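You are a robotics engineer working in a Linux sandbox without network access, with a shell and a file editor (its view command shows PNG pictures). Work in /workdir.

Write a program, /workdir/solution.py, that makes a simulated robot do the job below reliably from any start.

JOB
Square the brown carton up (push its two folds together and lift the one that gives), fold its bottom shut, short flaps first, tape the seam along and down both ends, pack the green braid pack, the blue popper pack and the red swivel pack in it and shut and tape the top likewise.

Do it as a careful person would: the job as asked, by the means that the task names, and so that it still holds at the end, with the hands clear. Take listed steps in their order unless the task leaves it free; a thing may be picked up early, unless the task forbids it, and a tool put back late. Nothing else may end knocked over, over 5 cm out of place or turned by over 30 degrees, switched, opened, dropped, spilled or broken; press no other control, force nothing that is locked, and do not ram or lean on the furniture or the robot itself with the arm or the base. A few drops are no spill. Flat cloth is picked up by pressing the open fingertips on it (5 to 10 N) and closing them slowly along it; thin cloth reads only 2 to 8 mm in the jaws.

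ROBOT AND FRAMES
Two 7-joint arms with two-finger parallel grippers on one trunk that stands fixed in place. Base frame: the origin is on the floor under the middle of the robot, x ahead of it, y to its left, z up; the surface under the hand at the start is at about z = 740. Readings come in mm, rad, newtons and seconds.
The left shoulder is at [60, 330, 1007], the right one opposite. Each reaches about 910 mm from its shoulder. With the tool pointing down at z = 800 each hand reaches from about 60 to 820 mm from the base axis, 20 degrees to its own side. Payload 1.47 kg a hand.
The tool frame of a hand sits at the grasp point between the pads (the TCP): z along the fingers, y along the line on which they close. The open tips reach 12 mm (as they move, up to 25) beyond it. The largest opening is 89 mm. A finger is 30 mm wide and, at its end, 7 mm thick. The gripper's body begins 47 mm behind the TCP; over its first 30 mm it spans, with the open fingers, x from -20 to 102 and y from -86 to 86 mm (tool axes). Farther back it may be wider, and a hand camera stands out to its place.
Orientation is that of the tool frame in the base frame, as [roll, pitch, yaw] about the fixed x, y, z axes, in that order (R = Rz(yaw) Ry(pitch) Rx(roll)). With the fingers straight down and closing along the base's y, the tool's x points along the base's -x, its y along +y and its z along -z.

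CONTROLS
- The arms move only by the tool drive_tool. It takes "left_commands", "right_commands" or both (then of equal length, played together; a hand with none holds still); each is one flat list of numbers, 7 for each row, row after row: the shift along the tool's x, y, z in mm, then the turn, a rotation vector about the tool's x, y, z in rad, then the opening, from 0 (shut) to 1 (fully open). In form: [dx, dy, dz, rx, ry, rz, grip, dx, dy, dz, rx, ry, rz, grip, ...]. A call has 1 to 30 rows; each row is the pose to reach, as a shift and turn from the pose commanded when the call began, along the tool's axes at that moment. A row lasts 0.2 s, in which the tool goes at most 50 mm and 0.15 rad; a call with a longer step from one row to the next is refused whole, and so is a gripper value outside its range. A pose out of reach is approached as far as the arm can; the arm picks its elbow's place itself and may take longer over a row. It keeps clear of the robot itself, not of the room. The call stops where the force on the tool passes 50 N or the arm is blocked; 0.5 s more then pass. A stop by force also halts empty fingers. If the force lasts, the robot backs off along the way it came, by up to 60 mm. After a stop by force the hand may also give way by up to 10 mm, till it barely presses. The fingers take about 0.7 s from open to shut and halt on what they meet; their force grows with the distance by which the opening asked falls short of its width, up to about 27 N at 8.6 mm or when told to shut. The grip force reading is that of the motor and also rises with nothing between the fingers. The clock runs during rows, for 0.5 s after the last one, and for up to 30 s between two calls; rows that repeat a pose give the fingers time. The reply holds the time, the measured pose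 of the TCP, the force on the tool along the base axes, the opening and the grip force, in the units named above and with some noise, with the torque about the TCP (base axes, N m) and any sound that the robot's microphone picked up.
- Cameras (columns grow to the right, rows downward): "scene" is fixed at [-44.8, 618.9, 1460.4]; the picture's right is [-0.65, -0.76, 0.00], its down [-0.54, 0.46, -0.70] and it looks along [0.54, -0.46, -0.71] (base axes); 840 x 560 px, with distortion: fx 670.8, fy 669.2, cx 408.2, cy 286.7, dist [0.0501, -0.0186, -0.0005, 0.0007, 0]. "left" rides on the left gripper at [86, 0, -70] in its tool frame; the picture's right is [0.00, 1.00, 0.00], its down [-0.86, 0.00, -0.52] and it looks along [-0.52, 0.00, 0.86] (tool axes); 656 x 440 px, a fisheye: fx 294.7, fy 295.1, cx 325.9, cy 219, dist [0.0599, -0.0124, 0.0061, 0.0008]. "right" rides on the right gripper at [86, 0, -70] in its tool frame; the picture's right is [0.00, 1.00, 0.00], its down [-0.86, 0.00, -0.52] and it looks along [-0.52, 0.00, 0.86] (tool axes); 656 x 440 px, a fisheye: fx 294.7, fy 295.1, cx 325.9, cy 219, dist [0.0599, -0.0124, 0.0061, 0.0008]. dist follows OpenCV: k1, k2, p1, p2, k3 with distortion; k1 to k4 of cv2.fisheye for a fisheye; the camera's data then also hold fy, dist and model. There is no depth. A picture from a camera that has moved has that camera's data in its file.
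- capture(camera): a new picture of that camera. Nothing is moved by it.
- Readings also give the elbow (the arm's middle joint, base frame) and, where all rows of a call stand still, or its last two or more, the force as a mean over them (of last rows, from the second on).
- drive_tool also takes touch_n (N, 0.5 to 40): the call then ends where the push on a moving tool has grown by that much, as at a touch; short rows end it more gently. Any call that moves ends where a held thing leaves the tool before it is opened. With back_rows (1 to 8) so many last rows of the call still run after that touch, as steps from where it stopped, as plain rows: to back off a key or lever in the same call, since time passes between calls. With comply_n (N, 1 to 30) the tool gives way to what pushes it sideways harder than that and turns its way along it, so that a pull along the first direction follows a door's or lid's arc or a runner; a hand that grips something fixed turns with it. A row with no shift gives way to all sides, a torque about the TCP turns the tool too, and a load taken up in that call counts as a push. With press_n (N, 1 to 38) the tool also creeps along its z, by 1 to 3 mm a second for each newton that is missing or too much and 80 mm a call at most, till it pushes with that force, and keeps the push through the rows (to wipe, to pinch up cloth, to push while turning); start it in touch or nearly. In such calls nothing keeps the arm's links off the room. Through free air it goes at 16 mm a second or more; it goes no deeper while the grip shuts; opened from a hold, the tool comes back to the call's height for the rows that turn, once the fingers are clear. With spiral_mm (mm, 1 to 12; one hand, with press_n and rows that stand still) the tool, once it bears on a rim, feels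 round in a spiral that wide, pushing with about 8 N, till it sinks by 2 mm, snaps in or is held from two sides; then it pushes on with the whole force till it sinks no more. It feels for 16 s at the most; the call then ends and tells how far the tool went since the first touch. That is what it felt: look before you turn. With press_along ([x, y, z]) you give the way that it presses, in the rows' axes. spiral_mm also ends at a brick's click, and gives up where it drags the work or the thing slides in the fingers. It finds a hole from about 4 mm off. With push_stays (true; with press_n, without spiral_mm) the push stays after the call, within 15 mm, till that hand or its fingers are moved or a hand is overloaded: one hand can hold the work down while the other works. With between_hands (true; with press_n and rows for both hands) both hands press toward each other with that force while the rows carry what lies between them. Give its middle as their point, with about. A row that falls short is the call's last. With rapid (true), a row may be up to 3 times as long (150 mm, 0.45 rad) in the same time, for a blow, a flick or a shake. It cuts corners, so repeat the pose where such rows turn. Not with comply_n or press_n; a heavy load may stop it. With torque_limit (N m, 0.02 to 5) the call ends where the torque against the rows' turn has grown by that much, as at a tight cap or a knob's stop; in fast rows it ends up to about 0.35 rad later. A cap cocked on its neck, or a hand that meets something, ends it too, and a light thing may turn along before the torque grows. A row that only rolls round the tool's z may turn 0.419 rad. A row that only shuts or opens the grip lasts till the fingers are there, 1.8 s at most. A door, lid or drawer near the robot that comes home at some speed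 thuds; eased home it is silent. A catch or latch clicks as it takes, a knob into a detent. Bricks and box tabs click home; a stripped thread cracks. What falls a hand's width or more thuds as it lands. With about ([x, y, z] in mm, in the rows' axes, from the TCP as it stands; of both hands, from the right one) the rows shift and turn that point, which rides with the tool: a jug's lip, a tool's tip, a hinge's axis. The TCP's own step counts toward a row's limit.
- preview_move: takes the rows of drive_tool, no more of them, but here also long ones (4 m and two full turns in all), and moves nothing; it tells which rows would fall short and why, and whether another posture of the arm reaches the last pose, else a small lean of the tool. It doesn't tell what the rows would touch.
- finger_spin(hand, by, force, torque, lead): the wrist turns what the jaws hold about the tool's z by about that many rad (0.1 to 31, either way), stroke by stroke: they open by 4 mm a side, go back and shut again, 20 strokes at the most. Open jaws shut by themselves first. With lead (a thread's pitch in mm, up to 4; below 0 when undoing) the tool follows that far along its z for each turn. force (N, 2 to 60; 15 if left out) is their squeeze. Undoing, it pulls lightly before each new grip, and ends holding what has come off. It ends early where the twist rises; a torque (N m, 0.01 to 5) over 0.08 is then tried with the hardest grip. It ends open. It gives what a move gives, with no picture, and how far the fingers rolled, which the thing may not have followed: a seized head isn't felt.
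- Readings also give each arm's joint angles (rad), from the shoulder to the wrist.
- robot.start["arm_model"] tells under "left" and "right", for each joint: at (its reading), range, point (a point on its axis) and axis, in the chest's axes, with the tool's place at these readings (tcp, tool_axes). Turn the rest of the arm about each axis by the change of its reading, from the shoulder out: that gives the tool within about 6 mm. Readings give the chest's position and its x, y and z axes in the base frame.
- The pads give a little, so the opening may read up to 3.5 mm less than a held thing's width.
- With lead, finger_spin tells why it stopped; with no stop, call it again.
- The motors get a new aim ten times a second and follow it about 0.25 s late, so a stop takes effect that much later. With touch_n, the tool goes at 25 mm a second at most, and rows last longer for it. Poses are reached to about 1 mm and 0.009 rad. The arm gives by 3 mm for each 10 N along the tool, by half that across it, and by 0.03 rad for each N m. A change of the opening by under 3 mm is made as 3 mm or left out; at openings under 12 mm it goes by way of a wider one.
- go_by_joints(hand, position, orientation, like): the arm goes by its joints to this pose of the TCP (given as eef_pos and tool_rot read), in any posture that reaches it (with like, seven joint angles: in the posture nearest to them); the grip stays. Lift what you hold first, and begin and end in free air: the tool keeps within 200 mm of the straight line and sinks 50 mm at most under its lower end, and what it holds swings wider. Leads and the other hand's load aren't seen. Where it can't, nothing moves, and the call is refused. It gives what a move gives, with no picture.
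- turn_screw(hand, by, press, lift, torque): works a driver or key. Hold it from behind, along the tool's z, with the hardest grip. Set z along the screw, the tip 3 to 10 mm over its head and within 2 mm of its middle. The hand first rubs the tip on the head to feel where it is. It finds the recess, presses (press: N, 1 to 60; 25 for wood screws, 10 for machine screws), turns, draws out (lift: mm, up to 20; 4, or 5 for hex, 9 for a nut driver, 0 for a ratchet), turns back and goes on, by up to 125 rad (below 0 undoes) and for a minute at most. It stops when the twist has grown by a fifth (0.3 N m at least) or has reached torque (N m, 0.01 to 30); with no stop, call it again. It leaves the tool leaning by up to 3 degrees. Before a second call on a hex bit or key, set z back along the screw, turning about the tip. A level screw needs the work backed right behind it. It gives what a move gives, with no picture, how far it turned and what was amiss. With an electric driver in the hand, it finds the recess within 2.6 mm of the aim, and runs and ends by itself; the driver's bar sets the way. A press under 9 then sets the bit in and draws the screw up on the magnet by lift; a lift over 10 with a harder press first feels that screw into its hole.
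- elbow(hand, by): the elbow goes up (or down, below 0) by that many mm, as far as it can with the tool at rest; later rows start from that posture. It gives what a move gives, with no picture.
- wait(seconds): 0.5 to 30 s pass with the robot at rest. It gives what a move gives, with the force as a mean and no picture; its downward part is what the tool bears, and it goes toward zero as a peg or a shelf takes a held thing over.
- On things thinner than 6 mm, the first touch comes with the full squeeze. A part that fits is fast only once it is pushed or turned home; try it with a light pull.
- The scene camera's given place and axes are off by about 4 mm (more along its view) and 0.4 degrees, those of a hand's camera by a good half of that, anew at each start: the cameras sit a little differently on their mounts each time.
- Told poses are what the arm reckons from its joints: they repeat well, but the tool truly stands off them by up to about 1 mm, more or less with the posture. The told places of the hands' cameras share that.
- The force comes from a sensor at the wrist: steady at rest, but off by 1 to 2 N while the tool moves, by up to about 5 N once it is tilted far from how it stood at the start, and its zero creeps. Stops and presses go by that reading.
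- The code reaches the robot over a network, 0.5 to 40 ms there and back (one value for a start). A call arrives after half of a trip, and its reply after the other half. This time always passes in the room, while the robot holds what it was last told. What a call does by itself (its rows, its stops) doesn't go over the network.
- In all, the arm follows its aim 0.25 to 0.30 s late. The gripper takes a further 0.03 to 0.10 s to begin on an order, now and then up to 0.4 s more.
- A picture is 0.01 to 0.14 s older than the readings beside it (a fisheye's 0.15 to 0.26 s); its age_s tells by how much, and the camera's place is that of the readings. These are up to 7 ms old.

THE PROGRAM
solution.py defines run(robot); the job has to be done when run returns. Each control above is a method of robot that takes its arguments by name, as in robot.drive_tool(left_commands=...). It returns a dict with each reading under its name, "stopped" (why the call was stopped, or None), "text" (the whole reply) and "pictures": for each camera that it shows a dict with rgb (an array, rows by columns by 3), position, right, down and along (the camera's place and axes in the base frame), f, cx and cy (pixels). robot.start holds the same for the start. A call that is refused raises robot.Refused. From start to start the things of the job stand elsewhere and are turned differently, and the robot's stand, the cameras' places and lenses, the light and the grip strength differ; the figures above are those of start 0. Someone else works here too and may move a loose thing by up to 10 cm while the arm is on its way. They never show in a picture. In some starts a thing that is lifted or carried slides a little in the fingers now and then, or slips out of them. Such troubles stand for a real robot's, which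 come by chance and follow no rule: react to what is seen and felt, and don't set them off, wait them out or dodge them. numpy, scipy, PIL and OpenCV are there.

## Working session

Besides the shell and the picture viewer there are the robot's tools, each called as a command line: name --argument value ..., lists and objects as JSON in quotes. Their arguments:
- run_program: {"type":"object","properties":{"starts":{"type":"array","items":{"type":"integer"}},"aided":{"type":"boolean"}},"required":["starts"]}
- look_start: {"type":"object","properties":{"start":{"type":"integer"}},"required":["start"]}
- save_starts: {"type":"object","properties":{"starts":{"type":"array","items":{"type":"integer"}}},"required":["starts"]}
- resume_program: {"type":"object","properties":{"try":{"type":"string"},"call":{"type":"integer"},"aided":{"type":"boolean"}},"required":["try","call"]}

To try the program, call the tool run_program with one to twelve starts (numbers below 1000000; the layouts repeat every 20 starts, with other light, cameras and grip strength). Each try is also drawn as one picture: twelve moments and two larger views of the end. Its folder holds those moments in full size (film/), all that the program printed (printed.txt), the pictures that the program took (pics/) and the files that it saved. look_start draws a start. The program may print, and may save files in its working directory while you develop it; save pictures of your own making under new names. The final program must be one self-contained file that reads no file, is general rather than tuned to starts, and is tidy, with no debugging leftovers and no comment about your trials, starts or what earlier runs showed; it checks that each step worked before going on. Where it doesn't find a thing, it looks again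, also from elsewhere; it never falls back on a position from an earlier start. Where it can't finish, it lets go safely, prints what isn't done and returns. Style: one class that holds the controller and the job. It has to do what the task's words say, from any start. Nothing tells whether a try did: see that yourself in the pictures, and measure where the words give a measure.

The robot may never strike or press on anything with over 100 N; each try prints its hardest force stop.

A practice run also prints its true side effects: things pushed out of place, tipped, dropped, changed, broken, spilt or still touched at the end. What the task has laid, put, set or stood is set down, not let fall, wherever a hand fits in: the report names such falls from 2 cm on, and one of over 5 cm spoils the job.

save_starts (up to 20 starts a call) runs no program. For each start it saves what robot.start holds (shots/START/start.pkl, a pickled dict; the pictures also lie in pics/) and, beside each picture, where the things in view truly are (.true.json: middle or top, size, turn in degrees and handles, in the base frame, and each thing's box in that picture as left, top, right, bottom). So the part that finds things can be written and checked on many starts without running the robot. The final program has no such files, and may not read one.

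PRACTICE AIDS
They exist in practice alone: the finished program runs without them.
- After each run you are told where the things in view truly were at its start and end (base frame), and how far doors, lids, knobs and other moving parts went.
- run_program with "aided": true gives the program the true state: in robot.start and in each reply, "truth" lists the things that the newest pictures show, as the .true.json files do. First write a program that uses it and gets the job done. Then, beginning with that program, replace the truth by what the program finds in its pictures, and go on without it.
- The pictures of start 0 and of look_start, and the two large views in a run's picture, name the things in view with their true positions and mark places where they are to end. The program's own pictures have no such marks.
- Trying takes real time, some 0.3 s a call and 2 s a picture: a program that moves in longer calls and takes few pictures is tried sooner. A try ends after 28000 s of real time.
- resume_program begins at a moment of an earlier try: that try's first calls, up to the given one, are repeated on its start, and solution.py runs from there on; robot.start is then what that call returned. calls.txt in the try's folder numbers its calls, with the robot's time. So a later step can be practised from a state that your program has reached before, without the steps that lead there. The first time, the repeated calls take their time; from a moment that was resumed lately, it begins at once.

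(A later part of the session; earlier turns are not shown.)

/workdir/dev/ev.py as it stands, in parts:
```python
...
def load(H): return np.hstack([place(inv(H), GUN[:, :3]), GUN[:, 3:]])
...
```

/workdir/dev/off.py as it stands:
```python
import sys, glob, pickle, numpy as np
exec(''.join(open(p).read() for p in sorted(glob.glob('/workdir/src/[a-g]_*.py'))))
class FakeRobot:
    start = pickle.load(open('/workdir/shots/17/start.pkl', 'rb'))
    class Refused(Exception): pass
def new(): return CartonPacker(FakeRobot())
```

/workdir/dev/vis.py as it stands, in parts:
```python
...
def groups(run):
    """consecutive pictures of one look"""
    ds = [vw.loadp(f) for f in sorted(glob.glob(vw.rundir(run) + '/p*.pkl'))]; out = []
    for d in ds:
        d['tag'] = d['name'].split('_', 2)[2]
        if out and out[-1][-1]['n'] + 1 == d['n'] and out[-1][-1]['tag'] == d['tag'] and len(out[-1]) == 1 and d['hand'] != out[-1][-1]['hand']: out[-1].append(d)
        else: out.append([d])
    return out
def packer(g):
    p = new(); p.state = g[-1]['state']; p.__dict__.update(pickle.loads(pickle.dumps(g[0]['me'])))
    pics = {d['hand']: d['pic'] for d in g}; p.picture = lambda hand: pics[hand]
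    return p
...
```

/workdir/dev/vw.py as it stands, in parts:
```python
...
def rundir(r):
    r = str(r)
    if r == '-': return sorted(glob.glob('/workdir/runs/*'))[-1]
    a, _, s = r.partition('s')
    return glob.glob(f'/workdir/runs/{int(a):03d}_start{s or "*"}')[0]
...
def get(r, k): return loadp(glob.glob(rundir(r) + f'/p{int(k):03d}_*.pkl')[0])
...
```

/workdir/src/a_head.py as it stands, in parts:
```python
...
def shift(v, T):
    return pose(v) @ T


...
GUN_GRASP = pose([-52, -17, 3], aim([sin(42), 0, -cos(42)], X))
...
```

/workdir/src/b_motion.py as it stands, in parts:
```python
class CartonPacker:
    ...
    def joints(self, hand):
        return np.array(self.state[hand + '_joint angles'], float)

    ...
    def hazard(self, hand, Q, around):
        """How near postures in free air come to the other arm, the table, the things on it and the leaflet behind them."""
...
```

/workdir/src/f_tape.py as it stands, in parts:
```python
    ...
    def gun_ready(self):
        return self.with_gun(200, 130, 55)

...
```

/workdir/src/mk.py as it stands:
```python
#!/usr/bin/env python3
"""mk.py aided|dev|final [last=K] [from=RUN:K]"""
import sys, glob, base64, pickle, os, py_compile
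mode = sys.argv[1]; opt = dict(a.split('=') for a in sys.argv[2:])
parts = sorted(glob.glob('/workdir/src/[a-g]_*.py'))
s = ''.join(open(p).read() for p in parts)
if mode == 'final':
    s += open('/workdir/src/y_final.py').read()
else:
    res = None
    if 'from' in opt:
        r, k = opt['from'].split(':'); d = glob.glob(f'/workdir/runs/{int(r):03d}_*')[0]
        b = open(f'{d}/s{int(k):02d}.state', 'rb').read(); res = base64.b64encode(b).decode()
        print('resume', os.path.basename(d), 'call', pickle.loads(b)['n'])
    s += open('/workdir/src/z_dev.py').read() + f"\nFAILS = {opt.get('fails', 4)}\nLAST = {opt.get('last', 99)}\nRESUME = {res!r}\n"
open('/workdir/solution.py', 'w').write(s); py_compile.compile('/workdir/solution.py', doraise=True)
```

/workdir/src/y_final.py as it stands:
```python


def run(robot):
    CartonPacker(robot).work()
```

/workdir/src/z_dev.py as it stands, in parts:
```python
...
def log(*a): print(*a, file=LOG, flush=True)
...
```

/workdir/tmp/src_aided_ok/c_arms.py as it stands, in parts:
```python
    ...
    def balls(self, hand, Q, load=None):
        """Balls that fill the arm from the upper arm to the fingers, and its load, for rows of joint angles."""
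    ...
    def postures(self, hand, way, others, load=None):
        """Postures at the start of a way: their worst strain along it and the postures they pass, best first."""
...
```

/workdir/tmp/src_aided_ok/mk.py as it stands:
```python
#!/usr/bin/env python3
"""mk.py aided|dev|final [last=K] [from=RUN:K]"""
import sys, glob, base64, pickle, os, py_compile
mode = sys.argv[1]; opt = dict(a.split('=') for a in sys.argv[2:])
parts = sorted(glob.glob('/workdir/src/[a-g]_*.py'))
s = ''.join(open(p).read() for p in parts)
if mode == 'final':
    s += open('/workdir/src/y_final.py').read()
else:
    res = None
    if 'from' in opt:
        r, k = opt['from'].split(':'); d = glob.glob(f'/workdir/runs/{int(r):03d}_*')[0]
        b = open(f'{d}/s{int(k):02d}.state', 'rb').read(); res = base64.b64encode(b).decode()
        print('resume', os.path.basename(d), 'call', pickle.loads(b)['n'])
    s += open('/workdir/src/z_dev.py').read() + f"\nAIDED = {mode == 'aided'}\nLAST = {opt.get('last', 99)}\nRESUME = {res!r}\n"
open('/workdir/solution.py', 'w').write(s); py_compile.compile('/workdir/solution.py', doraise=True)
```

run_program --starts '[8,14]' --aided true

```text
start 8: the program ran to its end; ended at 54 s after 51 calls; force stops 0; side effects: none; picture: runs/034_start8/film.png
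truly, at the start (base frame, mm): brown carton middle [465.0, 285.0, 742.0], turned -90.0 degrees; green braid pack middle [418.0, -270.0, 769.0], turned 148.0 degrees; brown carton inside top [420.0, 285.0, 828.0], turned -90.0 degrees; blue popper pack middle [466.0, -194.0, 770.0], turned 148.0 degrees; red swivel pack middle [514.0, -118.0, 767.0], turned 148.0 degrees; order board middle [466.0, -194.0, 747.0], turned 148.0 degrees; brown carton back wall middle [465.0, 115.0, 752.0], turned to 178.0 degrees (shut 90.0, open 0.0); brown carton right bottom flap middle [375.0, 80.0, 745.0], turned to -0.0 degrees (shut 90.0, open 0.0); brown carton front bottom flap middle [371.0, 285.0, 742.0], turned to 0.0 degrees (shut 90.0, open 0.0); brown carton left bottom flap middle [375.0, 320.0, 749.0], turned to 0.0 degrees (shut 90.0, open 0.0); brown carton back bottom flap middle [371.0, 115.0, 752.0], turned to 0.0 degrees (shut 90.0, open 0.0); brown carton back top flap middle [559.0, 115.0, 752.0], turned to 0.0 degrees (shut 90.0, open 0.0); brown carton left wall middle [465.0, 320.0, 749.0], turned to 2.0 degrees (shut 90.0, open 0.0); brown carton left top flap middle [555.0, 320.0, 749.0], turned to 0.0 degrees (shut 90.0, open 0.0); brown carton front top flap middle [559.0, 285.0, 742.0], turned to 0.0 degrees (shut 90.0, open 0.0); carton leaflet middle [755.0, 200.0, 873.0], turned -90.0 degrees
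truly, at the end (base frame, mm): brown carton middle [465.0, 285.0, 742.0], turned -90.0 degrees; green braid pack middle [418.0, -270.0, 769.0], turned 148.0 degrees; brown carton inside top [420.0, 285.0, 828.0], turned -90.0 degrees; blue popper pack middle [466.0, -194.0, 770.0], turned 148.0 degrees; red swivel pack middle [514.0, -118.0, 767.0], turned 148.0 degrees; brown carton left wall middle [465.0, 320.0, 749.0], turned to 2.0 degrees (shut 90.0, open 0.0)
truly, parts that move: brown carton back wall turns from 90 (shut) to 0 (open) degrees: 178 at the start, 178 to 178 on the way, 178 at the end; brown carton right bottom flap turns from 90 (shut) to 0 (open) degrees: -0 at the start, -0 to -0 on the way, -0 at the end; brown carton front bottom flap turns from 90 (shut) to 0 (open) degrees: 0 at the start, 0 to 0 on the way, 0 at the end; brown carton left bottom flap turns from 90 (shut) to 0 (open) degrees: 0 at the start, 0 to 0 on the way, 0 at the end; brown carton back bottom flap turns from 90 (shut) to 0 (open) degrees: 0 at the start, 0 to 0 on the way, 0 at the end; brown carton back top flap turns from 90 (shut) to 0 (open) degrees: 0 at the start, 0 to 0 on the way, 0 at the end; brown carton left wall turns from 90 (shut) to 0 (open) degrees: 2 at the start, 2 to 2 on the way, 2 at the end; brown carton left top flap turns from 90 (shut) to 0 (open) degrees: 0 at the start, 0 to 0 on the way, 0 at the end

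start 14: the program ran to its end; ended at 47 s after 46 calls; force stops 0; side effects: none; picture: runs/034_start14/film.png
truly, at the start (base frame, mm): brown carton middle [615.0, 285.0, 742.0], turned -90.0 degrees; green braid pack middle [609.0, -109.0, 769.0], turned -8.0 degrees; brown carton inside top [570.0, 285.0, 828.0], turned -90.0 degrees; blue popper pack middle [597.0, -198.0, 770.0], turned -8.0 degrees; red swivel pack middle [585.0, -287.0, 767.0], turned -8.0 degrees; brown carton front bottom flap middle [521.0, 285.0, 742.0], turned to 0.0 degrees (shut 90.0, open 0.0); brown carton left bottom flap middle [525.0, 320.0, 749.0], turned to 0.0 degrees (shut 90.0, open 0.0); brown carton back bottom flap middle [521.0, 115.0, 752.0], turned to 0.0 degrees (shut 90.0, open 0.0); brown carton left wall middle [615.0, 320.0, 749.0], turned to 2.0 degrees (shut 90.0, open 0.0); brown carton right bottom flap middle [525.0, 80.0, 745.0], turned to -0.0 degrees (shut 90.0, open 0.0); brown carton back wall middle [615.0, 115.0, 752.0], turned to 178.0 degrees (shut 90.0, open 0.0); order board middle [597.0, -198.0, 747.0], turned -8.0 degrees; brown carton left top flap middle [705.0, 320.0, 749.0], turned to 0.0 degrees (shut 90.0, open 0.0); brown carton front top flap middle [709.0, 285.0, 742.0], turned to 0.0 degrees (shut 90.0, open 0.0); brown carton back top flap middle [709.0, 115.0, 752.0], turned to 0.0 degrees (shut 90.0, open 0.0); red tape gun middle [625.0, 550.0, 769.0], turned 10.0 degrees
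truly, at the end (base frame, mm): brown carton middle [615.0, 285.0, 742.0], turned -90.0 degrees; green braid pack middle [609.0, -109.0, 769.0], turned -8.0 degrees; brown carton inside top [570.0, 285.0, 828.0], turned -90.0 degrees; blue popper pack middle [597.0, -198.0, 770.0], turned -8.0 degrees; red swivel pack middle [585.0, -287.0, 767.0], turned -8.0 degrees
truly, parts that move: brown carton front bottom flap turns from 90 (shut) to 0 (open) degrees: 0 at the start, 0 to 0 on the way, 0 at the end; brown carton left bottom flap turns from 90 (shut) to 0 (open) degrees: 0 at the start, 0 to 0 on the way, 0 at the end; brown carton back bottom flap turns from 90 (shut) to 0 (open) degrees: 0 at the start, 0 to 0 on the way, 0 at the end; brown carton left wall turns from 90 (shut) to 0 (open) degrees: 2 at the start, 2 to 2 on the way, 2 at the end; brown carton right bottom flap turns from 90 (shut) to 0 (open) degrees: -0 at the start, -0 to -0 on the way, -0 at the end; brown carton back wall turns from 90 (shut) to 0 (open) degrees: 178 at the start, 178 to 178 on the way, 178 at the end; brown carton left top flap turns from 90 (shut) to 0 (open) degrees: 0 at the start, 0 to 0 on the way, 0 at the end; brown carton front top flap turns from 90 (shut) to 0 (open) degrees: 0 at the start, 0 to 0 on the way, 0 at the end
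```

```bash
cd /workdir/runs; for d in 034*; do echo $d; grep -v "^[0-9]" $d/log.txt | cut -c1-200; tail -n 2 $d/log.txt | head -1 | cut -c1-100; done
```

```text
034_start14
== 0 finding the things call 0
   swung right 5 [23, -9, 10, 100, -27, 94, 103]
   swung right 2 [50, -65, -6, 155, -50, 58, 60]
   swung left 5 [28, -22, -11, 112, -32, 87, 89]
   swung left 4 [-30, -47, 0, 135, -148, -48, 138]
   swung left 4 [5, -40, 1, 127, -3, 60, 7]
   mount [-0.4, 2.4, 0.6, -0.02, -0.24, -0.1] [1.85, 2.16, 2.13, 0.29, -0.13, -0.15]
   seek carton 0 [617, 201, 740] -0 sup 0.212 err 2.1 0.8 0.0 -0.3
   seek tape gun 0 [627, 548, 769] 10 sup 0.182 err 1.2 -2.1 0.0 0.1
   seek green pack 0 [609, -107, 754] -6 sup 0.204 err -0.6 2.1 0.0 2.0
   seek blue pack 0 [598, -196, 754] -8 sup 0.263 err 0.6 1.9 0.0 0.4
   seek red pack 0 [584, -285, 754] -7 sup 0.236 err -1.1 2.1 0.0 0.8
   seek board 0 [598, -196, 740] -8 sup 0.216 err 0.5 1.8 0.0 0.2
   spot [561. 151.] back 767
   seek board 0 [598, -196, 740] -8 sup 0.216 err 0.5 1.8 0.0 0.2
034_start8
== 0 finding the things call 0
   swung right 4 [-60, -42, 62, 101, 11, 89, 70]
   swung right 4 [-44, -61, 27, 132, -133, -56, 153]
   swung right 4 [-10, -36, 29, 120, 8, 61, 17]
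   swung left 5 [43, -23, -22, 111, -37, 90, 93]
   swung left 4 [-36, -47, 2, 135, -143, -50, 133]
   swung left 4 [3, -40, 2, 127, -1, 60, 5]
   mount [2.57, 0.48, 0.67, -0.05, 0.18, 0.05] [0.29, 1.46, -5.57, -0.01, 0.25, 0.07]
   seek carton 0 [467, 200, 740] 0 sup 0.227 err 1.8 0.4 0.0 0.2
   seek tape gun 0 [477, 550, 769] 10 sup 0.184 err 1.6 0.1 0.0 -0.4
   seek green pack 0 [417, -271, 754] -32 sup 0.230 err -0.3 1.4 0.0 0.1
   seek blue pack 0 [466, -195, 754] -32 sup 0.257 err -0.6 0.3 0.0 0.2
   seek red pack 0 [513, -118, 754] -33 sup 0.230 err 0.6 0.4 0.0 -0.5
   seek board 0 [466, -194, 740] -32 sup 0.250 err 0.2 0.4 0.0 0.0
   spot [437. 150.] back 617
   seek board 0 [466, -194, 740] -32 sup 0.250 err 0.2 0.4 0.0 0.0
```

```bash
cd /workdir/src; ./mk.py dev fails=2; cat > /workdir/dev/sm <<'E'
#!/bin/bash
# sm RUN [pattern]: the notable lines of each try
for d in /workdir/runs/$(printf %03d $1)_*; do echo "#### $(basename $d)"; grep -E "${2:-FAILED|VISBAD|MOVED|COST|REFUSED|not found|tape \[|in hand|stopped|preview}" $d/log.txt | cut -c1-${3:-190}; grep -A12 Traceback $d/printed.txt | tail -n 4; done
E
chmod +x /workdir/dev/sm
```

```text
(no output)
```

run_program --starts '[1,3]' --aided true

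```text
start 1: the program ran to its end; ended at 894 s after 573 calls; force stops 2, the hardest at 62 N; side effects: none; picture: runs/035_start1/film.png
truly, at the start (base frame, mm): brown carton middle [496.0, 182.0, 742.0], turned -96.0 degrees; green braid pack middle [507.0, -228.0, 769.0], turned 54.0 degrees; brown carton inside top [452.0, 186.0, 828.0], turned -96.0 degrees; blue popper pack middle [580.0, -280.0, 770.0], turned 54.0 degrees; red swivel pack middle [653.0, -332.0, 767.0], turned 54.0 degrees; brown carton front bottom flap middle [403.0, 192.0, 742.0], turned to 0.0 degrees (shut 90.0, open 0.0); brown carton left bottom flap middle [411.0, 226.0, 749.0], turned to 0.0 degrees (shut 90.0, open 0.0); brown carton left wall middle [500.0, 217.0, 749.0], turned to 2.0 degrees (shut 90.0, open 0.0); brown carton back bottom flap middle [385.0, 23.0, 752.0], turned to 0.0 degrees (shut 90.0, open 0.0); brown carton back wall middle [478.0, 13.0, 752.0], turned to 178.0 degrees (shut 90.0, open 0.0); brown carton left top flap middle [589.0, 207.0, 749.0], turned to 0.0 degrees (shut 90.0, open 0.0); brown carton front top flap middle [590.0, 172.0, 742.0], turned to 0.0 degrees (shut 90.0, open 0.0); brown carton right bottom flap middle [385.0, -13.0, 745.0], turned to -0.0 degrees (shut 90.0, open 0.0); brown carton back top flap middle [572.0, 3.0, 752.0], turned to 0.0 degrees (shut 90.0, open 0.0); order board middle [580.0, -280.0, 747.0], turned 54.0 degrees; carton leaflet middle [792.0, 112.0, 873.0], turned -82.0 degrees
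truly, at the end (base frame, mm): brown carton middle [563.0, 108.0, 792.0], turned -94.0 degrees; green braid pack middle [473.0, 40.0, 762.0], turned 86.0 degrees; blue popper pack middle [469.0, 123.0, 760.0], turned -2.0 degrees; red swivel pack middle [476.0, 193.0, 760.0], turned -93.0 degrees; brown carton right top flap middle [468.0, -7.0, 882.0], turned to -0.0 degrees (shut 90.0, open 0.0); brown carton left top flap middle [485.0, 237.0, 882.0], turned to -1.5 degrees (shut 90.0, open 0.0); brown carton back top flap middle [424.0, 118.0, 870.0], turned to 51.8 degrees (shut 90.0, open 0.0); brown carton right wall middle [467.0, -7.0, 792.0], turned to 89.9 degrees (shut 90.0, open 0.0); brown carton left wall middle [485.0, 236.0, 792.0], turned to 89.9 degrees (shut 90.0, open 0.0); brown carton front top flap middle [564.0, 108.0, 886.0], turned to -1.5 degrees (shut 90.0, open 0.0); brown carton back wall middle [390.0, 121.0, 792.0], turned to 90.1 degrees (shut 90.0, open 0.0); brown carton right bottom flap middle [471.0, 36.0, 746.0], turned to 89.8 degrees (shut 90.0, open 0.0); brown carton left bottom flap middle [482.0, 193.0, 745.0], turned to 89.8 degrees (shut 90.0, open 0.0); red tape gun middle [559.0, 460.0, 769.0], turned -7.0 degrees; brown carton front bottom flap middle [520.0, 111.0, 742.0], turned to 90.1 degrees (shut 90.0, open 0.0); order board middle [580.0, -280.0, 747.0], turned 54.0 degrees
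truly, parts that move: brown carton front bottom flap turns from 90 (shut) to 0 (open) degrees: 0 at the start, -1.2 to 90.3 on the way, 90.1 at the end; brown carton left bottom flap turns from 90 (shut) to 0 (open) degrees: 0 at the start, 0 to 123.6 on the way, 89.8 at the end; brown carton left wall turns from 90 (shut) to 0 (open) degrees: 2 at the start, 2 to 134.2 on the way, 89.9 at the end; brown carton back bottom flap turns from 90 (shut) to 0 (open) degrees: 0 at the start, 0 to 90.3 on the way, 90.1 at the end; brown carton back wall turns from 90 (shut) to 0 (open) degrees: 178 at the start, 45.8 to 178 on the way, 90.1 at the end; brown carton left top flap turns from 90 (shut) to 0 (open) degrees: 0 at the start, -9.7 to 0 on the way, -1.5 at the end; brown carton front top flap turns from 90 (shut) to 0 (open) degrees: 0 at the start, -1.7 to 3 on the way, -1.5 at the end; brown carton right bottom flap turns from 90 (shut) to 0 (open) degrees: -0 at the start, -0 to 122.5 on the way, 89.8 at the end
FAILED turning it for the tape call 190 a move was stopped: stopped (left hand): the force on the tool passed its limit at 62 N (t
FAILED turning it for the tape call 210 a move was stopped: stopped (left hand): the force on the tool passed its limit at 60 N (t
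FAILED folding the top call 573 the long flaps spring back too far
STOPPED

start 3: the program ran to its end; ended at 480 s after 327 calls; force stops 3, the hardest at 118 N; side effects: none; picture: runs/035_start3/film.png
truly, at the start (base frame, mm): brown carton middle [447.0, 178.0, 742.0], turned -91.0 degrees; green braid pack middle [384.0, -213.0, 769.0], turned 87.0 degrees; brown carton inside top [403.0, 179.0, 828.0], turned -91.0 degrees; blue popper pack middle [473.0, -218.0, 770.0], turned 87.0 degrees; red swivel pack middle [563.0, -223.0, 767.0], turned 87.0 degrees; brown carton left wall middle [448.0, 213.0, 749.0], turned to 2.0 degrees (shut 90.0, open 0.0); brown carton left bottom flap middle [358.0, 215.0, 749.0], turned to 0.0 degrees (shut 90.0, open 0.0); brown carton front bottom flap middle [354.0, 180.0, 742.0], turned to 0.0 degrees (shut 90.0, open 0.0); brown carton left top flap middle [538.0, 210.0, 749.0], turned to 0.0 degrees (shut 90.0, open 0.0); brown carton front top flap middle [541.0, 175.0, 742.0], turned to 0.0 degrees (shut 90.0, open 0.0); brown carton back bottom flap middle [349.0, 10.0, 752.0], turned to 0.0 degrees (shut 90.0, open 0.0); order board middle [473.0, -218.0, 747.0], turned 87.0 degrees; brown carton back wall middle [443.0, 8.0, 752.0], turned to 178.0 degrees (shut 90.0, open 0.0); carton leaflet middle [688.0, 110.0, 873.0], turned -88.0 degrees; red tape gun middle [442.0, 426.0, 769.0], turned 8.0 degrees; brown carton back top flap middle [537.0, 5.0, 752.0], turned to 0.0 degrees (shut 90.0, open 0.0)
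truly, at the end (base frame, mm): brown carton middle [332.0, 115.0, 876.0], turned -119.0 degrees; green braid pack middle [384.0, -213.0, 769.0], turned 87.0 degrees; brown carton inside top [408.0, 73.0, 921.0], turned -119.0 degrees; blue popper pack middle [473.0, -218.0, 770.0], turned 87.0 degrees; red swivel pack middle [563.0, -223.0, 767.0], turned 87.0 degrees; red tape gun middle [434.0, 434.0, 769.0], turned 6.0 degrees; brown carton left top flap middle [468.0, 180.0, 787.0], turned to -0.0 degrees (shut 90.0, open 0.0); brown carton left wall middle [468.0, 180.0, 876.0], turned to 90.2 degrees (shut 90.0, open 0.0); brown carton front top flap middle [333.0, 115.0, 783.0], turned to 0.8 degrees (shut 90.0, open 0.0); brown carton right bottom flap middle [370.0, 5.0, 925.0], turned to 87.6 degrees (shut 90.0, open 0.0); brown carton left bottom flap middle [447.0, 142.0, 925.0], turned to 87.6 degrees (shut 90.0, open 0.0); brown carton right wall middle [349.0, -33.0, 876.0], turned to 90.2 degrees (shut 90.0, open 0.0); brown carton back bottom flap middle [455.0, 48.0, 954.0], turned to 51.6 degrees (shut 90.0, open 0.0); brown carton front bottom flap middle [362.0, 99.0, 954.0], turned to 51.4 degrees (shut 90.0, open 0.0); brown carton back top flap middle [485.0, 31.0, 783.0], turned to -0.2 degrees (shut 90.0, open 0.0); brown carton back wall middle [485.0, 32.0, 876.0], turned to 89.8 degrees (shut 90.0, open 0.0)
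truly, parts that move: brown carton left wall turns from 90 (shut) to 0 (open) degrees: 2 at the start, 2 to 133.9 on the way, 90.2 at the end; brown carton left bottom flap turns from 90 (shut) to 0 (open) degrees: 0 at the start, 0 to 123.5 on the way, 87.6 at the end; brown carton front bottom flap turns from 90 (shut) to 0 (open) degrees: 0 at the start, -2.5 to 88.1 on the way, 51.4 at the end; brown carton left top flap turns from 90 (shut) to 0 (open) degrees: 0 at the start, 0 to 0 on the way, -0 at the end; brown carton front top flap turns from 90 (shut) to 0 (open) degrees: 0 at the start, -0.5 to 3.7 on the way, 0.8 at the end; brown carton back bottom flap turns from 90 (shut) to 0 (open) degrees: 0 at the start, 0 to 90.3 on the way, 51.6 at the end; brown carton back wall turns from 90 (shut) to 0 (open) degrees: 178 at the start, 46.2 to 178 on the way, 89.8 at the end; brown carton back top flap turns from 90 (shut) to 0 (open) degrees: 0 at the start, -0.2 to 2.9 on the way, -0.2 at the end
FAILED taping the bottom call 253 a move was stopped: stopped (left hand): the force on the tool passed its limit at 85 N (t
FAILED taping the bottom call 286 a move was stopped: stopped (left hand): the force on the tool passed its limit at 68 N (t
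FAILED taping the bottom call 317 a move was stopped: stopped (left hand): the force on the tool passed its limit at 118 N (
STOPPED
```

```bash
/workdir/dev/sm 35 "^[^0-9]" 150 | grep -v swung
```

```text
#### 035_start1
== 0 finding the things call 0
   mount [2.04, 2.69, 1.74, -0.18, 0.1, -0.2] [0.2, 0.48, -2.66, 0.13, 0.27, 0.17]
   seek carton 0 [490, 98, 740] -7 sup 0.198 err 2.8 0.9 0.0 -0.6
   seek tape gun 0 [561, 460, 769] -6 sup 0.205 err 2.4 1.4 0.0 -0.2
   seek green pack 0 [509, -227, 754] 54 sup 0.227 err 2.0 -1.5 0.0 -0.2
   seek blue pack 0 [582, -279, 754] 55 sup 0.189 err 2.0 -1.2 0.0 0.6
   seek red pack 0 [655, -331, 754] 54 sup 0.197 err 1.4 -1.0 0.0 0.4
   seek board 0 [583, -280, 740] 54 sup 0.267 err 1.6 -2.5 0.0 0.3
   spot [462. 110.] back 640
== 1 squaring the carton call 44
   box [489, 98] -5.8 w2  sup 0.165 err 2.0 0.2 0.0 0.2 
   watch [488, 72] -6.1 w90  sup 0.176 err 2.4 0.5 0.0 -0.1 
== 2 standing it bottom up call 83
   preview left hand would fall short: row 5, 6, 7 (row 5: joint 2, 7 at its end (1 is at the shoulder); short by 2.0 mm and 0.384 rad; another postur
   preview right hand would fall short: row 5, 6, 7 (row 5: joint 2, 7 at its end (1 is at the shoulder); short by 1.0 mm and 0.227 rad; another postu
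   COST 1.8 right [62, -33, -43, 154, 6, 15, 99]
   box [486, 71] -7.5 w90  sup 0.155 err 0.3 0.1 0.0 -1.5 
   watch [466, 109] 0.1 w90 [0, 0, 0, -12] sup 0.150 err 3.1 -0.6 0.0 0.1 
== 3 folding the bottom call 118
   box [463, 110] 0.6 w90 [0, 0, 0, -12] sup 0.117 err 0.8 0.5 0.0 0.6 
   watch [466, 110] -0.2 w90 [72, 72, 3, -12] sup 0.179 err 4.5 0.2 0.0 -0.2 
   box [463, 110] -0.6 w90 [72, 72, 3, -12] sup 0.143 err 1.6 -0.2 0.0 -0.6 
   MOVED box [-8. -0.] 2
   box [456, 109] 1.4 w90 [88, 88, 51, -12] sup 0.118 err -0.1 0.2 0.0 0.4 
   watch [459, 110] 1.6 w90 [88, 88, 54, 51] sup 0.146 err 1.8 0.5 0.0 0.6 
== 4 turning it for the tape call 187
FAILED turning it for the tape a move was stopped: stopped (left hand): the force on the tool passed its limit at 62 N (the readings are from after th
FAILED turning it for the tape a move was stopped: stopped (left hand): the force on the tool passed its limit at 60 N (the readings are from after th
   seek carton 0 [462, 126, 740] -4 sup 0.231 err 1.7 0.7 0.0 -0.5
   seek tape gun 0 [561, 460, 769] -7 sup 0.236 err 1.7 1.0 0.0 -0.7
   seek green pack 0 [509, -227, 754] 54 sup 0.239 err 1.6 -0.8 0.0 -0.4
   seek blue pack 1 [585, -281, 740] 54 sup 0.201 VISBAD err 2.1 -4.3 -14.0 0.3
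   seek red pack 0 [655, -331, 754] 56 sup 0.201 err 1.7 -1.3 0.0 1.9
   spot [462. 110.] back 640
   watch [463, 126] -3.2 w90 [88, 88, 54, 51] sup 0.179 err 2.5 -0.1 0.0 -0.2 
   box [462, 125] -3.2 w90 [88, 88, 54, 51] sup 0.185 err 1.3 -1.0 0.0 -0.2 
   preview right hand would fall short: row 1 (row 1: joint 7 at its end (1 is at the shoulder); short by 51.0 mm and 1.658 rad; another posture of th
   watch [461, 110] -30.0 w90 [88, 88, 51, 51] sup 0.204 err 1.0 0.1 0.0 -0.0 
== 5 taping the bottom call 261
   COST 1.7 left [-122, 35, 89, 147, -83, 4, 32]
   seek tape gun 0 [561, 459, 769] -7 sup 0.248 err 2.2 0.1 0.0 -0.6
   seek tape gun 0 [561, 459, 769] -7 sup 0.229 err 1.6 -0.1 0.0 -1.0
   gun in hand [0.2, -0.4, -1.8] 4.5 err [-1.0, 0.6, -0.4] pitch -0.0 roller z -0.3
   gun in hand [-0.5, -0.5, -5.7] 2.7 err [-0.3, 1.5, 2.6] pitch 1.9 roller z -2.1
   box [462, 111] -30.2 w90 [88, 88, 51, 51] sup 0.141 err 1.5 1.7 0.0 -0.2 
   preview right hand would fall short: row 1 (row 1: joint 7 at its end (1 is at the shoulder); short by 81.0 mm and 1.815 rad; another posture of th
   watch [460, 111] -30.0 w90 [90, 90, 90, 87] sup 0.151 err 0.3 0.4 0.0 0.0 
   preview right hand would fall short: row 1, 2 (row 1: joint 6, 7 at its end (1 is at the shoulder); short by 64.0 mm and 0.908 rad; another posture
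   box [460, 110] -30.2 w90 [90, 90, 90, 90] sup 0.167 err 0.4 -0.3 0.0 -0.2 
   preview left hand would fall short: row 3, 4 (row 3: the arm would meet the robot's body; short by 63.0 mm and 0.0 rad; another posture of the arm 
   COST 3.3 left [101, -58, -40, 120, -54, 66, -139]
   gun in hand [-1.2, -1.2, -3.8] 4.1 err [-0.8, 1.2, 0.7] pitch 1.0 roller z -1.9
   watch [461, 110] -29.6 w90 [90, 90, 90, 90] sup 0.159 err 1.2 1.1 0.0 0.4 
   gun in hand [-0.6, -0.6, -1.9] 4.0 err [-1.1, 0.4, -0.3] pitch 0.2 roller z -0.7
   seek tape gun 0 [561, 460, 769] -7 sup 0.247 err 1.9 -0.2 0.0 -0.3
   watch [460, 110] -29.5 w90 [90, 90, 90, 90] sup 0.192 err 0.3 1.0 0.0 0.5 
   tape [0.6700000166893005, 0.7599999904632568, 0.7799999713897705, 0.800000011920929, 0.6000000238418579, 0.5400000214576721, 0.6000000238418579]
== 6 standing it upright call 378
   preview left hand would fall short: row 5, 6, 7 (row 5: joint 2, 7 at its end (1 is at the shoulder); short by 3.0 mm and 0.349 rad; another postur
   preview right hand would fall short: row 2 (row 2: the arm would meet the robot's body; short by 33.0 mm and 0.087 rad; another posture of the arm 
   COST 4.2 right [9, -28, 30, 137, -167, -26, -38]
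   box [459, 109] -29.5 w90 [90, 90, 90, 90] sup 0.167 err -0.1 -0.4 0.0 0.5 
   preview right hand would fall short: row 1 (row 1: joint 5, 7 at its end (1 is at the shoulder); short by 33.0 mm and 0.75 rad; another posture of 
   watch [461, 110] 0.3 w90  sup 0.182 err -0.9 0.3 0.0 0.3 
   preview left hand would fall short: row 5, 6, 7 (row 5: joint 2, 7 at its end (1 is at the shoulder); short by 2.0 mm and 0.332 rad; another postur
   preview right hand would fall short: row 1, 2 (row 1: joint 7 at its end (1 is at the shoulder); short by 28.0 mm and 0.611 rad; another posture of
   box [462, 110] -0.4 w90  sup 0.152 err -0.1 -0.0 0.0 -0.4 
   watch [468, 109] 0.0 w90 [0, 0, 0, 3] sup 0.132 VISBAD err 4.9 -0.9 0.0 0.0 
== 7 packing the green pack call 458
   seek green pack 0 [508, -227, 754] 54 sup 0.216 err 1.4 -0.8 0.0 0.3
   seek blue pack 0 [581, -281, 754] 54 sup 0.149 err 0.4 -1.5 0.0 0.4
   seek red pack 0 [656, -333, 754] 53 sup 0.160 err 1.1 -2.7 0.0 -0.9
   room 43
   seek green pack 0 [508, -229, 754] 54 sup 0.222 err 0.0 -1.1 0.0 0.4
   seek blue pack 0 [582, -281, 754] 54 sup 0.160 err 0.4 -1.8 0.0 0.1
   seek red pack 0 [656, -334, 754] 54 sup 0.137 err 0.5 -3.4 0.0 -0.2
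   room 43
   box [467, 108] 0.1 w90 [0, 0, 0, 3] sup 0.131 err 3.4 -1.7 0.0 0.1 
   pack in hand [0.3, 0.5, 14.9] tilt 0
   seek green pack in the carton 0 [467, 35, 748] 89 sup 0.143 err 0.1 -1.0 0.6 -0.8
   watch [469, 109] 0.4 w90 [3, 0, 0, 3] sup 0.136 VISBAD err 5.8 -1.0 0.0 0.4 
== 8 packing the blue pack call 488
   seek blue pack 0 [581, -280, 754] 54 sup 0.211 err 0.7 -1.2 0.0 0.3
   seek red pack 0 [655, -333, 754] 54 sup 0.160 err 1.4 -1.3 0.0 0.2
   room 45
   seek blue pack 0 [582, -280, 754] 54 sup 0.209 err 0.5 -1.5 0.0 0.4
   seek red pack 0 [655, -333, 754] 54 sup 0.165 err 1.5 -1.5 0.0 0.5
   room 45
   box [466, 109] -0.2 w90 [3, 0, 0, 3] sup 0.069 err 2.3 -1.3 0.0 -0.2 
   pack in hand [-1.9, -0.1, 14.7] tilt 1
   seek blue pack in the carton 0 [466, 123, 748] 0 sup 0.180 err 3.0 0.8 3.6 0.2
   MOVED box [10.  3.] -2
   watch [474, 112] -2.5 w90 [3, 0, 90, 90] sup 0.128 err 3.7 -2.3 0.0 0.5 
== 9 packing the red pack call 518
   seek red pack 0 [655, -333, 754] 54 sup 0.171 err 1.2 -1.3 0.0 0.3
   room 975
   seek red pack 0 [654, -333, 754] 54 sup 0.180 err 1.0 -1.0 0.0 0.3
   room 975
   box [467, 112] -2.1 w90 [3, 0, 90, 90] sup 0.072 err -3.2 -2.7 0.0 0.9 
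   pack in hand [-0.9, -0.9, 12.2] tilt 1
   seek red pack in the carton 0 [471, 193, 748] -91 sup 0.151 err -2.0 1.7 0.6 0.5
   watch [475, 112] -2.5 w90 [3, 0, 90, 90] sup 0.132 VISBAD err 4.9 -2.2 0.0 0.5 
== 10 folding the top call 552
   box [470, 112] -2.3 w90 [3, 0, 90, 90] sup 0.101 err -0.1 -2.9 0.0 0.7 
   MOVED box [8. 3.] -2
   watch [478, 115] -4.0 w90 [88, 88, 51, 0] sup 0.163 err 1.7 0.9 0.0 0.0 
FAILED folding the top the long flaps spring back too far
#### 035_start3
== 0 finding the things call 0
   mount [-1.12, 0.26, 0.59, 0.17, 0.1, 0.34] [-0.73, 3.0, -4.67, 0.04, 0.09, 0.05]
   seek carton 0 [447, 92, 740] -2 sup 0.213 err 1.5 -1.2 0.0 -0.7
   seek tape gun 0 [443, 426, 769] 8 sup 0.231 err 0.7 -0.2 0.0 -0.4
   seek green pack 0 [382, -215, 754] -92 sup 0.198 err -2.1 1.7 0.0 0.9
   seek blue pack 0 [473, -220, 754] -93 sup 0.223 err -1.8 0.4 0.0 0.1
   seek red pack 0 [563, -224, 754] 87 sup 0.217 err -1.2 0.2 0.0 -0.4
   seek board 0 [472, -219, 740] 87 sup 0.273 err -0.9 0.6 0.0 -0.4
   spot [443. 110.] back 597
== 1 squaring the carton call 46
   box [446, 92] -1.4 w2  sup 0.162 err 0.4 -1.0 0.0 -0.4 
   MOVED box [ 1. 14.] 0
   box [447, 106] -1.5 w2  sup 0.155 err 0.6 -0.3 0.0 -0.5 
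   box [448, 105] -0.7 w2  sup 0.145 err 1.2 -1.3 0.0 0.3 
   watch [444, 77] -1.7 w90  sup 0.181 err -1.6 -1.4 0.0 -0.7 <w89 0,0,0,0 [446, 80, 742] -1/0>
== 2 standing it bottom up call 106
   preview left hand would fall short: row 5, 6, 7 (row 5: joint 2, 7 at its end (1 is at the shoulder); short by 2.0 mm and 0.384 rad; another postur
   preview right hand would fall short: row 1, 2, 5, 6 (row 1: joint 7 at its end (1 is at the shoulder); short by 27.0 mm and 0.559 rad; another post
   box [444, 76] -2.5 w90  sup 0.141 err -1.5 -2.8 0.0 -1.5 
   watch [447, 106] -0.3 w90 [0, -3, 0, -6] sup 0.168 err 2.9 -2.6 0.0 -0.3 
== 3 folding the bottom call 145
   box [444, 107] 0.4 w90 [0, -3, 0, -6] sup 0.124 err 0.0 -1.5 0.0 0.4 
   watch [446, 106] -0.7 w90 [72, 72, 0, -6] sup 0.182 err 2.6 -0.7 0.0 -0.7 
   box [443, 105] -0.3 w90 [72, 72, 0, -6] sup 0.164 err -1.2 -1.0 0.0 -0.3 
   MOVED box [-8.  1.] 1
   box [435, 106] 1.1 w90 [88, 88, 51, -6] sup 0.150 err -0.9 -1.9 0.0 -0.9 
   watch [438, 108] 1.4 w90 [88, 88, 54, 51] sup 0.168 err 0.8 -0.7 0.0 -0.6 
== 4 turning it for the tape call 209
   preview left hand would fall short: row 1, 2, 3, 4, 5, 6, 7 (row 1: joint 1, 7 at its end (1 is at the shoulder); short by 34.0 mm and 0.698 rad; a
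   box [436, 105] 1.7 w90 [88, 88, 54, 51] sup 0.168 err -1.6 -4.0 0.0 -0.3 
   watch [443, 108] -30.1 w90 [88, 88, 51, 51] sup 0.209 err 0.5 -1.8 0.0 -0.1 
== 5 taping the bottom call 247
   preview left hand would fall short: row 1, 2, 3, 4 (row 1: the arm would meet the robot's body; short by 42.0 mm and 0.297 rad; another posture of 
   REFUSED go_by_joints it found no way there; nothing moved
   REFUSED go_by_joints it found no way there; nothing moved
   REFUSED go_by_joints it found no way there; nothing moved
   REFUSED go_by_joints it found no way there; nothing moved
FAILED taping the bottom a move was stopped: stopped (left hand): the force on the tool passed its limit at 85 N (the readings are from after the stop
   seek carton 0 [442, 108, 740] -30 sup 0.210 err -0.5 -2.0 0.0 -0.1
   seek tape gun 0 [434, 433, 769] 5 sup 0.249 err -0.1 -0.5 0.0 -0.5
   seek green pack 0 [382, -214, 754] 86 sup 0.183 err -0.9 1.9 0.0 -0.7
   seek blue pack 1 [473, -219, 740] 87 sup 0.243 VISBAD err -1.4 -0.2 -14.0 -0.3
   seek red pack 0 [563, -224, 754] 87 sup 0.221 err -1.5 -0.0 0.0 -0.0
   spot [443. 110.] back 597
   watch [442, 108] -30.2 w90 [88, 88, 51, 51] sup 0.207 err 0.2 -1.6 0.0 -0.2 
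   preview left hand would fall short: row 1, 2, 3 (row 1: the arm would meet the robot's body; short by 59.0 mm and 0.384 rad; another posture of the
   REFUSED go_by_joints it found no way there; nothing moved
   REFUSED go_by_joints it found no way there; nothing moved
FAILED taping the bottom a move was stopped: stopped (left hand): the force on the tool passed its limit at 68 N (the readings are from after the stop
   seek carton 0 [406, 72, 740] -30 sup 0.209 err -1.7 -1.8 0.0 -0.8
   seek tape gun 0 [434, 433, 769] 5 sup 0.252 err -0.2 -0.6 0.0 -0.7
   seek green pack 0 [382, -214, 754] 87 sup 0.180 err -1.2 2.3 0.0 -0.1
   seek blue pack 0 [472, -219, 754] 87 sup 0.248 err -1.3 0.9 0.0 -0.2
   seek red pack 0 [563, -224, 754] 87 sup 0.237 err -1.0 0.3 0.0 0.0
   spot [443. 110.] back 597
   watch [408, 72] -29.2 w90 [88, 88, 51, 51] sup 0.211 err 0.1 -1.1 0.0 -0.2 
   preview left hand would fall short: row 1, 2, 3 (row 1: the arm would meet the robot's body; short by 69.0 mm and 0.436 rad; another posture of the
   REFUSED go_by_joints it found no way there; nothing moved
   REFUSED go_by_joints it found no way there; nothing moved
   REFUSED go_by_joints it found no way there; nothing moved
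   REFUSED go_by_joints it found no way there; nothing moved
FAILED taping the bottom a move was stopped: stopped (left hand): the force on the tool passed its limit at 118 N (the readings are from after the sto
```

```bash
cd /workdir/runs; grep -A9 "^== 4" 035_start1/log.txt | cut -c1-230; echo; grep -B3 "^FAILED turning" 035_start1/log.txt | tail -n 4 | cut -c1-230; echo; grep -A12 "^== 5" 035_start3/log.txt | cut -c1-230; sed -n '186,192p;245,256p' 035_start1/calls.txt | cut -c1-200 | head -8; sed -n '248,256p' 035_start3/calls.txt | cut -c1-260
```

```text
== 4 turning it for the tape call 187
188 307s dr carry/set_grip:282 L[360, 297, 1144] f[0.2, -0.2, 0.1] o48 R[365, -80, 1144] f[0.4, -0.4, 0.1] o48  
190 309s go travel/swing:343 L[383, 255, 918] f[-1.4, -0.3, 7.3] o60 <w88 90,90,53,89 [374, 116, 881] 2/90> stopped (left hand): the force on the tool passed its limit at 62 N (the readings are from after the stop); the commanded 
FAILED turning it for the tape a move was stopped: stopped (left hand): the force on the tool passed its limit at 62 N (the readings are from after the stop); the commanded pose is now the measured one
191 310s wa recover/back_off:418 L[383, 255, 918] f[-1.8, -0.9, 7.3] o60 R[365, -80, 1144] f[0.2, -0.6, 0.1] o48 <w88 90,90,53,90 [374, 115, 880] 2/90> 
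192 312s dr back_off/set_grip:282 L[384, 254, 919] f[-1.2, -1.2, 4.5] o69 <w88 89,90,53,82 [376, 116, 877] 1/90> 
193 314s dr recover/back_off:426 L[385, 266, 933] f[-0.2, -0.1, 0.6] o68 R[365, -80, 1144] f[0.2, -0.5, 0.1] o48 <w88 89,89,53,57 [375, 131, 876] -3/90> 
194 316s dr recover/back_off:426 L[385, 266, 1079] f[0.1, -0.2, 0.0] o68 R[365, -80, 1144] f[0.2, -0.4, 0.2] o48 <w88 89,89,53,52 [375, 131, 876] -3/90> 
195 317s dr recover/survey:698 R[365, -80, 1144] f[0.1, -0.5, 0.2] o48  
197 319s dr travel/travel:330 R[411, -210, 1139] f[-0.2, -0.3, 0.7] o88  

207 328s dr travel/travel:330 L[410, 360, 1140] f[-0.1, -0.1, -0.1] o89  
   swung left 3 [-143, 69, 153, 150, -46, 54, 30]
210 330s go travel/swing:343 L[418, 309, 911] f[0.3, 0.2, 0.6] o89 <w89 88,88,53,52 [374, 133, 876] -3/90> stopped (left hand): the force on the tool passed its limit at 60 N (the readings are from after the stop); the commanded p
FAILED turning it for the tape a move was stopped: stopped (left hand): the force on the tool passed its limit at 60 N (the readings are from after the stop); the commanded pose is now the measured one

== 5 taping the bottom call 247
248 380s dr take_gun/set_grip:282 L[460, 320, 1144] f[-0.2, -0.6, 2.0] o54  
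   preview left hand would fall short: row 1, 2, 3, 4 (row 1: the arm would meet the robot's body; short by 42.0 mm and 0.297 rad; another posture of the arm reaches the last pose)
   REFUSED go_by_joints it found no way there; nothing moved
   REFUSED go_by_joints it found no way there; nothing moved
   REFUSED go_by_joints it found no way there; nothing moved
   REFUSED go_by_joints it found no way there; nothing moved
253 387s go travel/swing:343 L[302, 305, 760] f[0.8, -1.9, 2.7] o58  stopped (left hand): the force on the tool passed its limit at 85 N (the readings are from after the stop); the commanded pose is now the measured one
FAILED taping the bottom a move was stopped: stopped (left hand): the force on the tool passed its limit at 85 N (the readings are from after the stop); the commanded pose is now the measured one
254 389s wa recover/back_off:418 L[302, 306, 760] f[-0.2, 2.5, 3.5] o61 R[352, -80, 1144] f[0.4, 0.1, -0.8] o89  
255 391s dr back_off/set_grip:282 L[302, 305, 760] f[-1.3, -0.7, 2.4] o70  
256 393s dr recover/back_off:426 L[306, 308, 783] f[-0.1, 0.1, 0.1] o68 R[352, -80, 1144] f[0.5, 0.1, -0.8] o89  
257 397s dr recover/back_off:426 L[306, 309, 1080] f[0.1, 0.5, 0.2] o68 R[352, -80, 1144] f[0.5, 0.1, -0.8] o89  
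186 302.2 s capture
187 303.0 s capture
188 306.9 s drive_tool
189 307.0 s preview_move
190 309.0 s go_by_joints
191 310.5 s wait
192 312.1 s drive_tool
245 384.4 s drive_tool
248 380.1 s drive_tool
249 380.2 s preview_move
250 382.1 s go_by_joints
251 383.8 s go_by_joints
252 385.8 s go_by_joints
253 387.0 s go_by_joints
254 388.6 s wait
255 390.6 s drive_tool
256 392.6 s drive_tool
```

```bash
cd /workdir/dev; cat > t7.py <<'E'
from vis import *
import json
def at_step(run, k):
    s = pickle.load(open(f'{vw.rundir(run)}/s{k:02d}.state', 'rb'))
    g = [g for g in groups(run) if g[-1]['n'] <= s['n']][-1]
    p = packer(g); p.__dict__.update({a: b for a, b in s.items() if a not in ('k', 'n', 'truth')}); return p
D = lambda q: np.degrees(q).round().astype(int).tolist()
if __name__ == '__main__':
    p = at_step('35s3', 5); grasp = p.gun @ GUN_GRASP; way = [shift(130 * Z, grasp), grasp, shift(260 * Z, grasp), p.gun_ready()]
    around = p.balls('right', p.joints('right')[None])[0]
    costs, passed = p.postures('left', way, around); here = p.joints('left')[None]; print('here', D(here[0]))
    hz = np.max([p.hazard('left', here + t * (passed[:, 0] - here), around) for t in np.linspace(.05, .95, 16)], 0)
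    seen = []
    for c, h, q in zip(costs, hz, passed):
        if any(abs(q[0] - s).max() < .5 for s in seen) or c > 9: continue
        seen.append(q[0]); print('%.1f %.1f' % (c, h), D(q[0]), D(q[3]), D(q[-1]))
    for s in range(20):
        t = {}
        for f in glob.glob(f'/workdir/shots/{s}/pics/*.true.json'):
            j = json.load(open(f)); j = j if isinstance(j, list) else j.get('things', j)
            t.update({x['name']: x for x in j})
        g = t.get('red tape gun'); c = t.get('brown carton')
        print(s, g and (g['centre'][:2], g['yaw']), c and c['centre'][:2], end=' ; ')
E
python3 t7.py
```

```text
here [-104, 53, 107, 110, 13, 84, -86]
2.6 3.7 [-153, 65, 115, 174, -97, 34, 52] [-128, 61, 74, 167, -149, 38, 81] [-143, 6, 123, 96, 51, 78, 138]
2.6 4.5 [27, -64, -65, 174, -97, 34, 52] [52, -61, -105, 167, -149, 38, 82] [37, -6, -57, 96, 51, 78, 138]
3.2 24.6 [133, 54, -128, 174, 96, 30, -70] [94, 39, -85, 167, 150, 37, -116] [97, 5, -125, 95, 61, 86, 134]
3.5 7.6 [-46, -53, 51, 173, 96, 28, -70] [-86, -36, 94, 167, 150, 35, -119] [-82, -5, 53, 95, 61, 86, 134]
3.7 8.4 [37, -94, -75, 175, -104, 63, 46] [41, -86, -116, 171, -148, 53, 54] [77, -41, -69, 99, 7, 61, 165]
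5.1 9.0 [-63, -80, 66, 175, 103, 58, -64] [-77, -70, 106, 171, 148, 54, -83] [-122, -27, 72, 93, 83, 107, 129]
0 None [486.0, 350.0] ; 1 None [496.0, 182.0] ; 2 None None ; 3 ([442.0, 426.0], 8.0) [447.0, 178.0] ; 4 None None ; 5 None [492.0, 158.0] ; 6 None [444.0, 245.0] ; 7 ([465.0, 526.0], 17.0) None ; 8 None [465.0, 285.0] ; 9 None [499.0, 184.0] ; 10 ([504.0, 463.0], -10.0) [482.0, 137.0] ; 11 ([579.0, 576.0], 0.0) [570.0, 332.0] ; 12 None [417.0, 215.0] ; 13 None [477.0, 196.0] ; 14 ([625.0, 550.0], 10.0) [615.0, 285.0] ; 15 None [486.0, 145.0] ; 16 ([575.0, 500.0], 10.0) None ; 17 None [460.0, 193.0] ; 18 None None ; 19 None [482.0, 280.0] ; 
```

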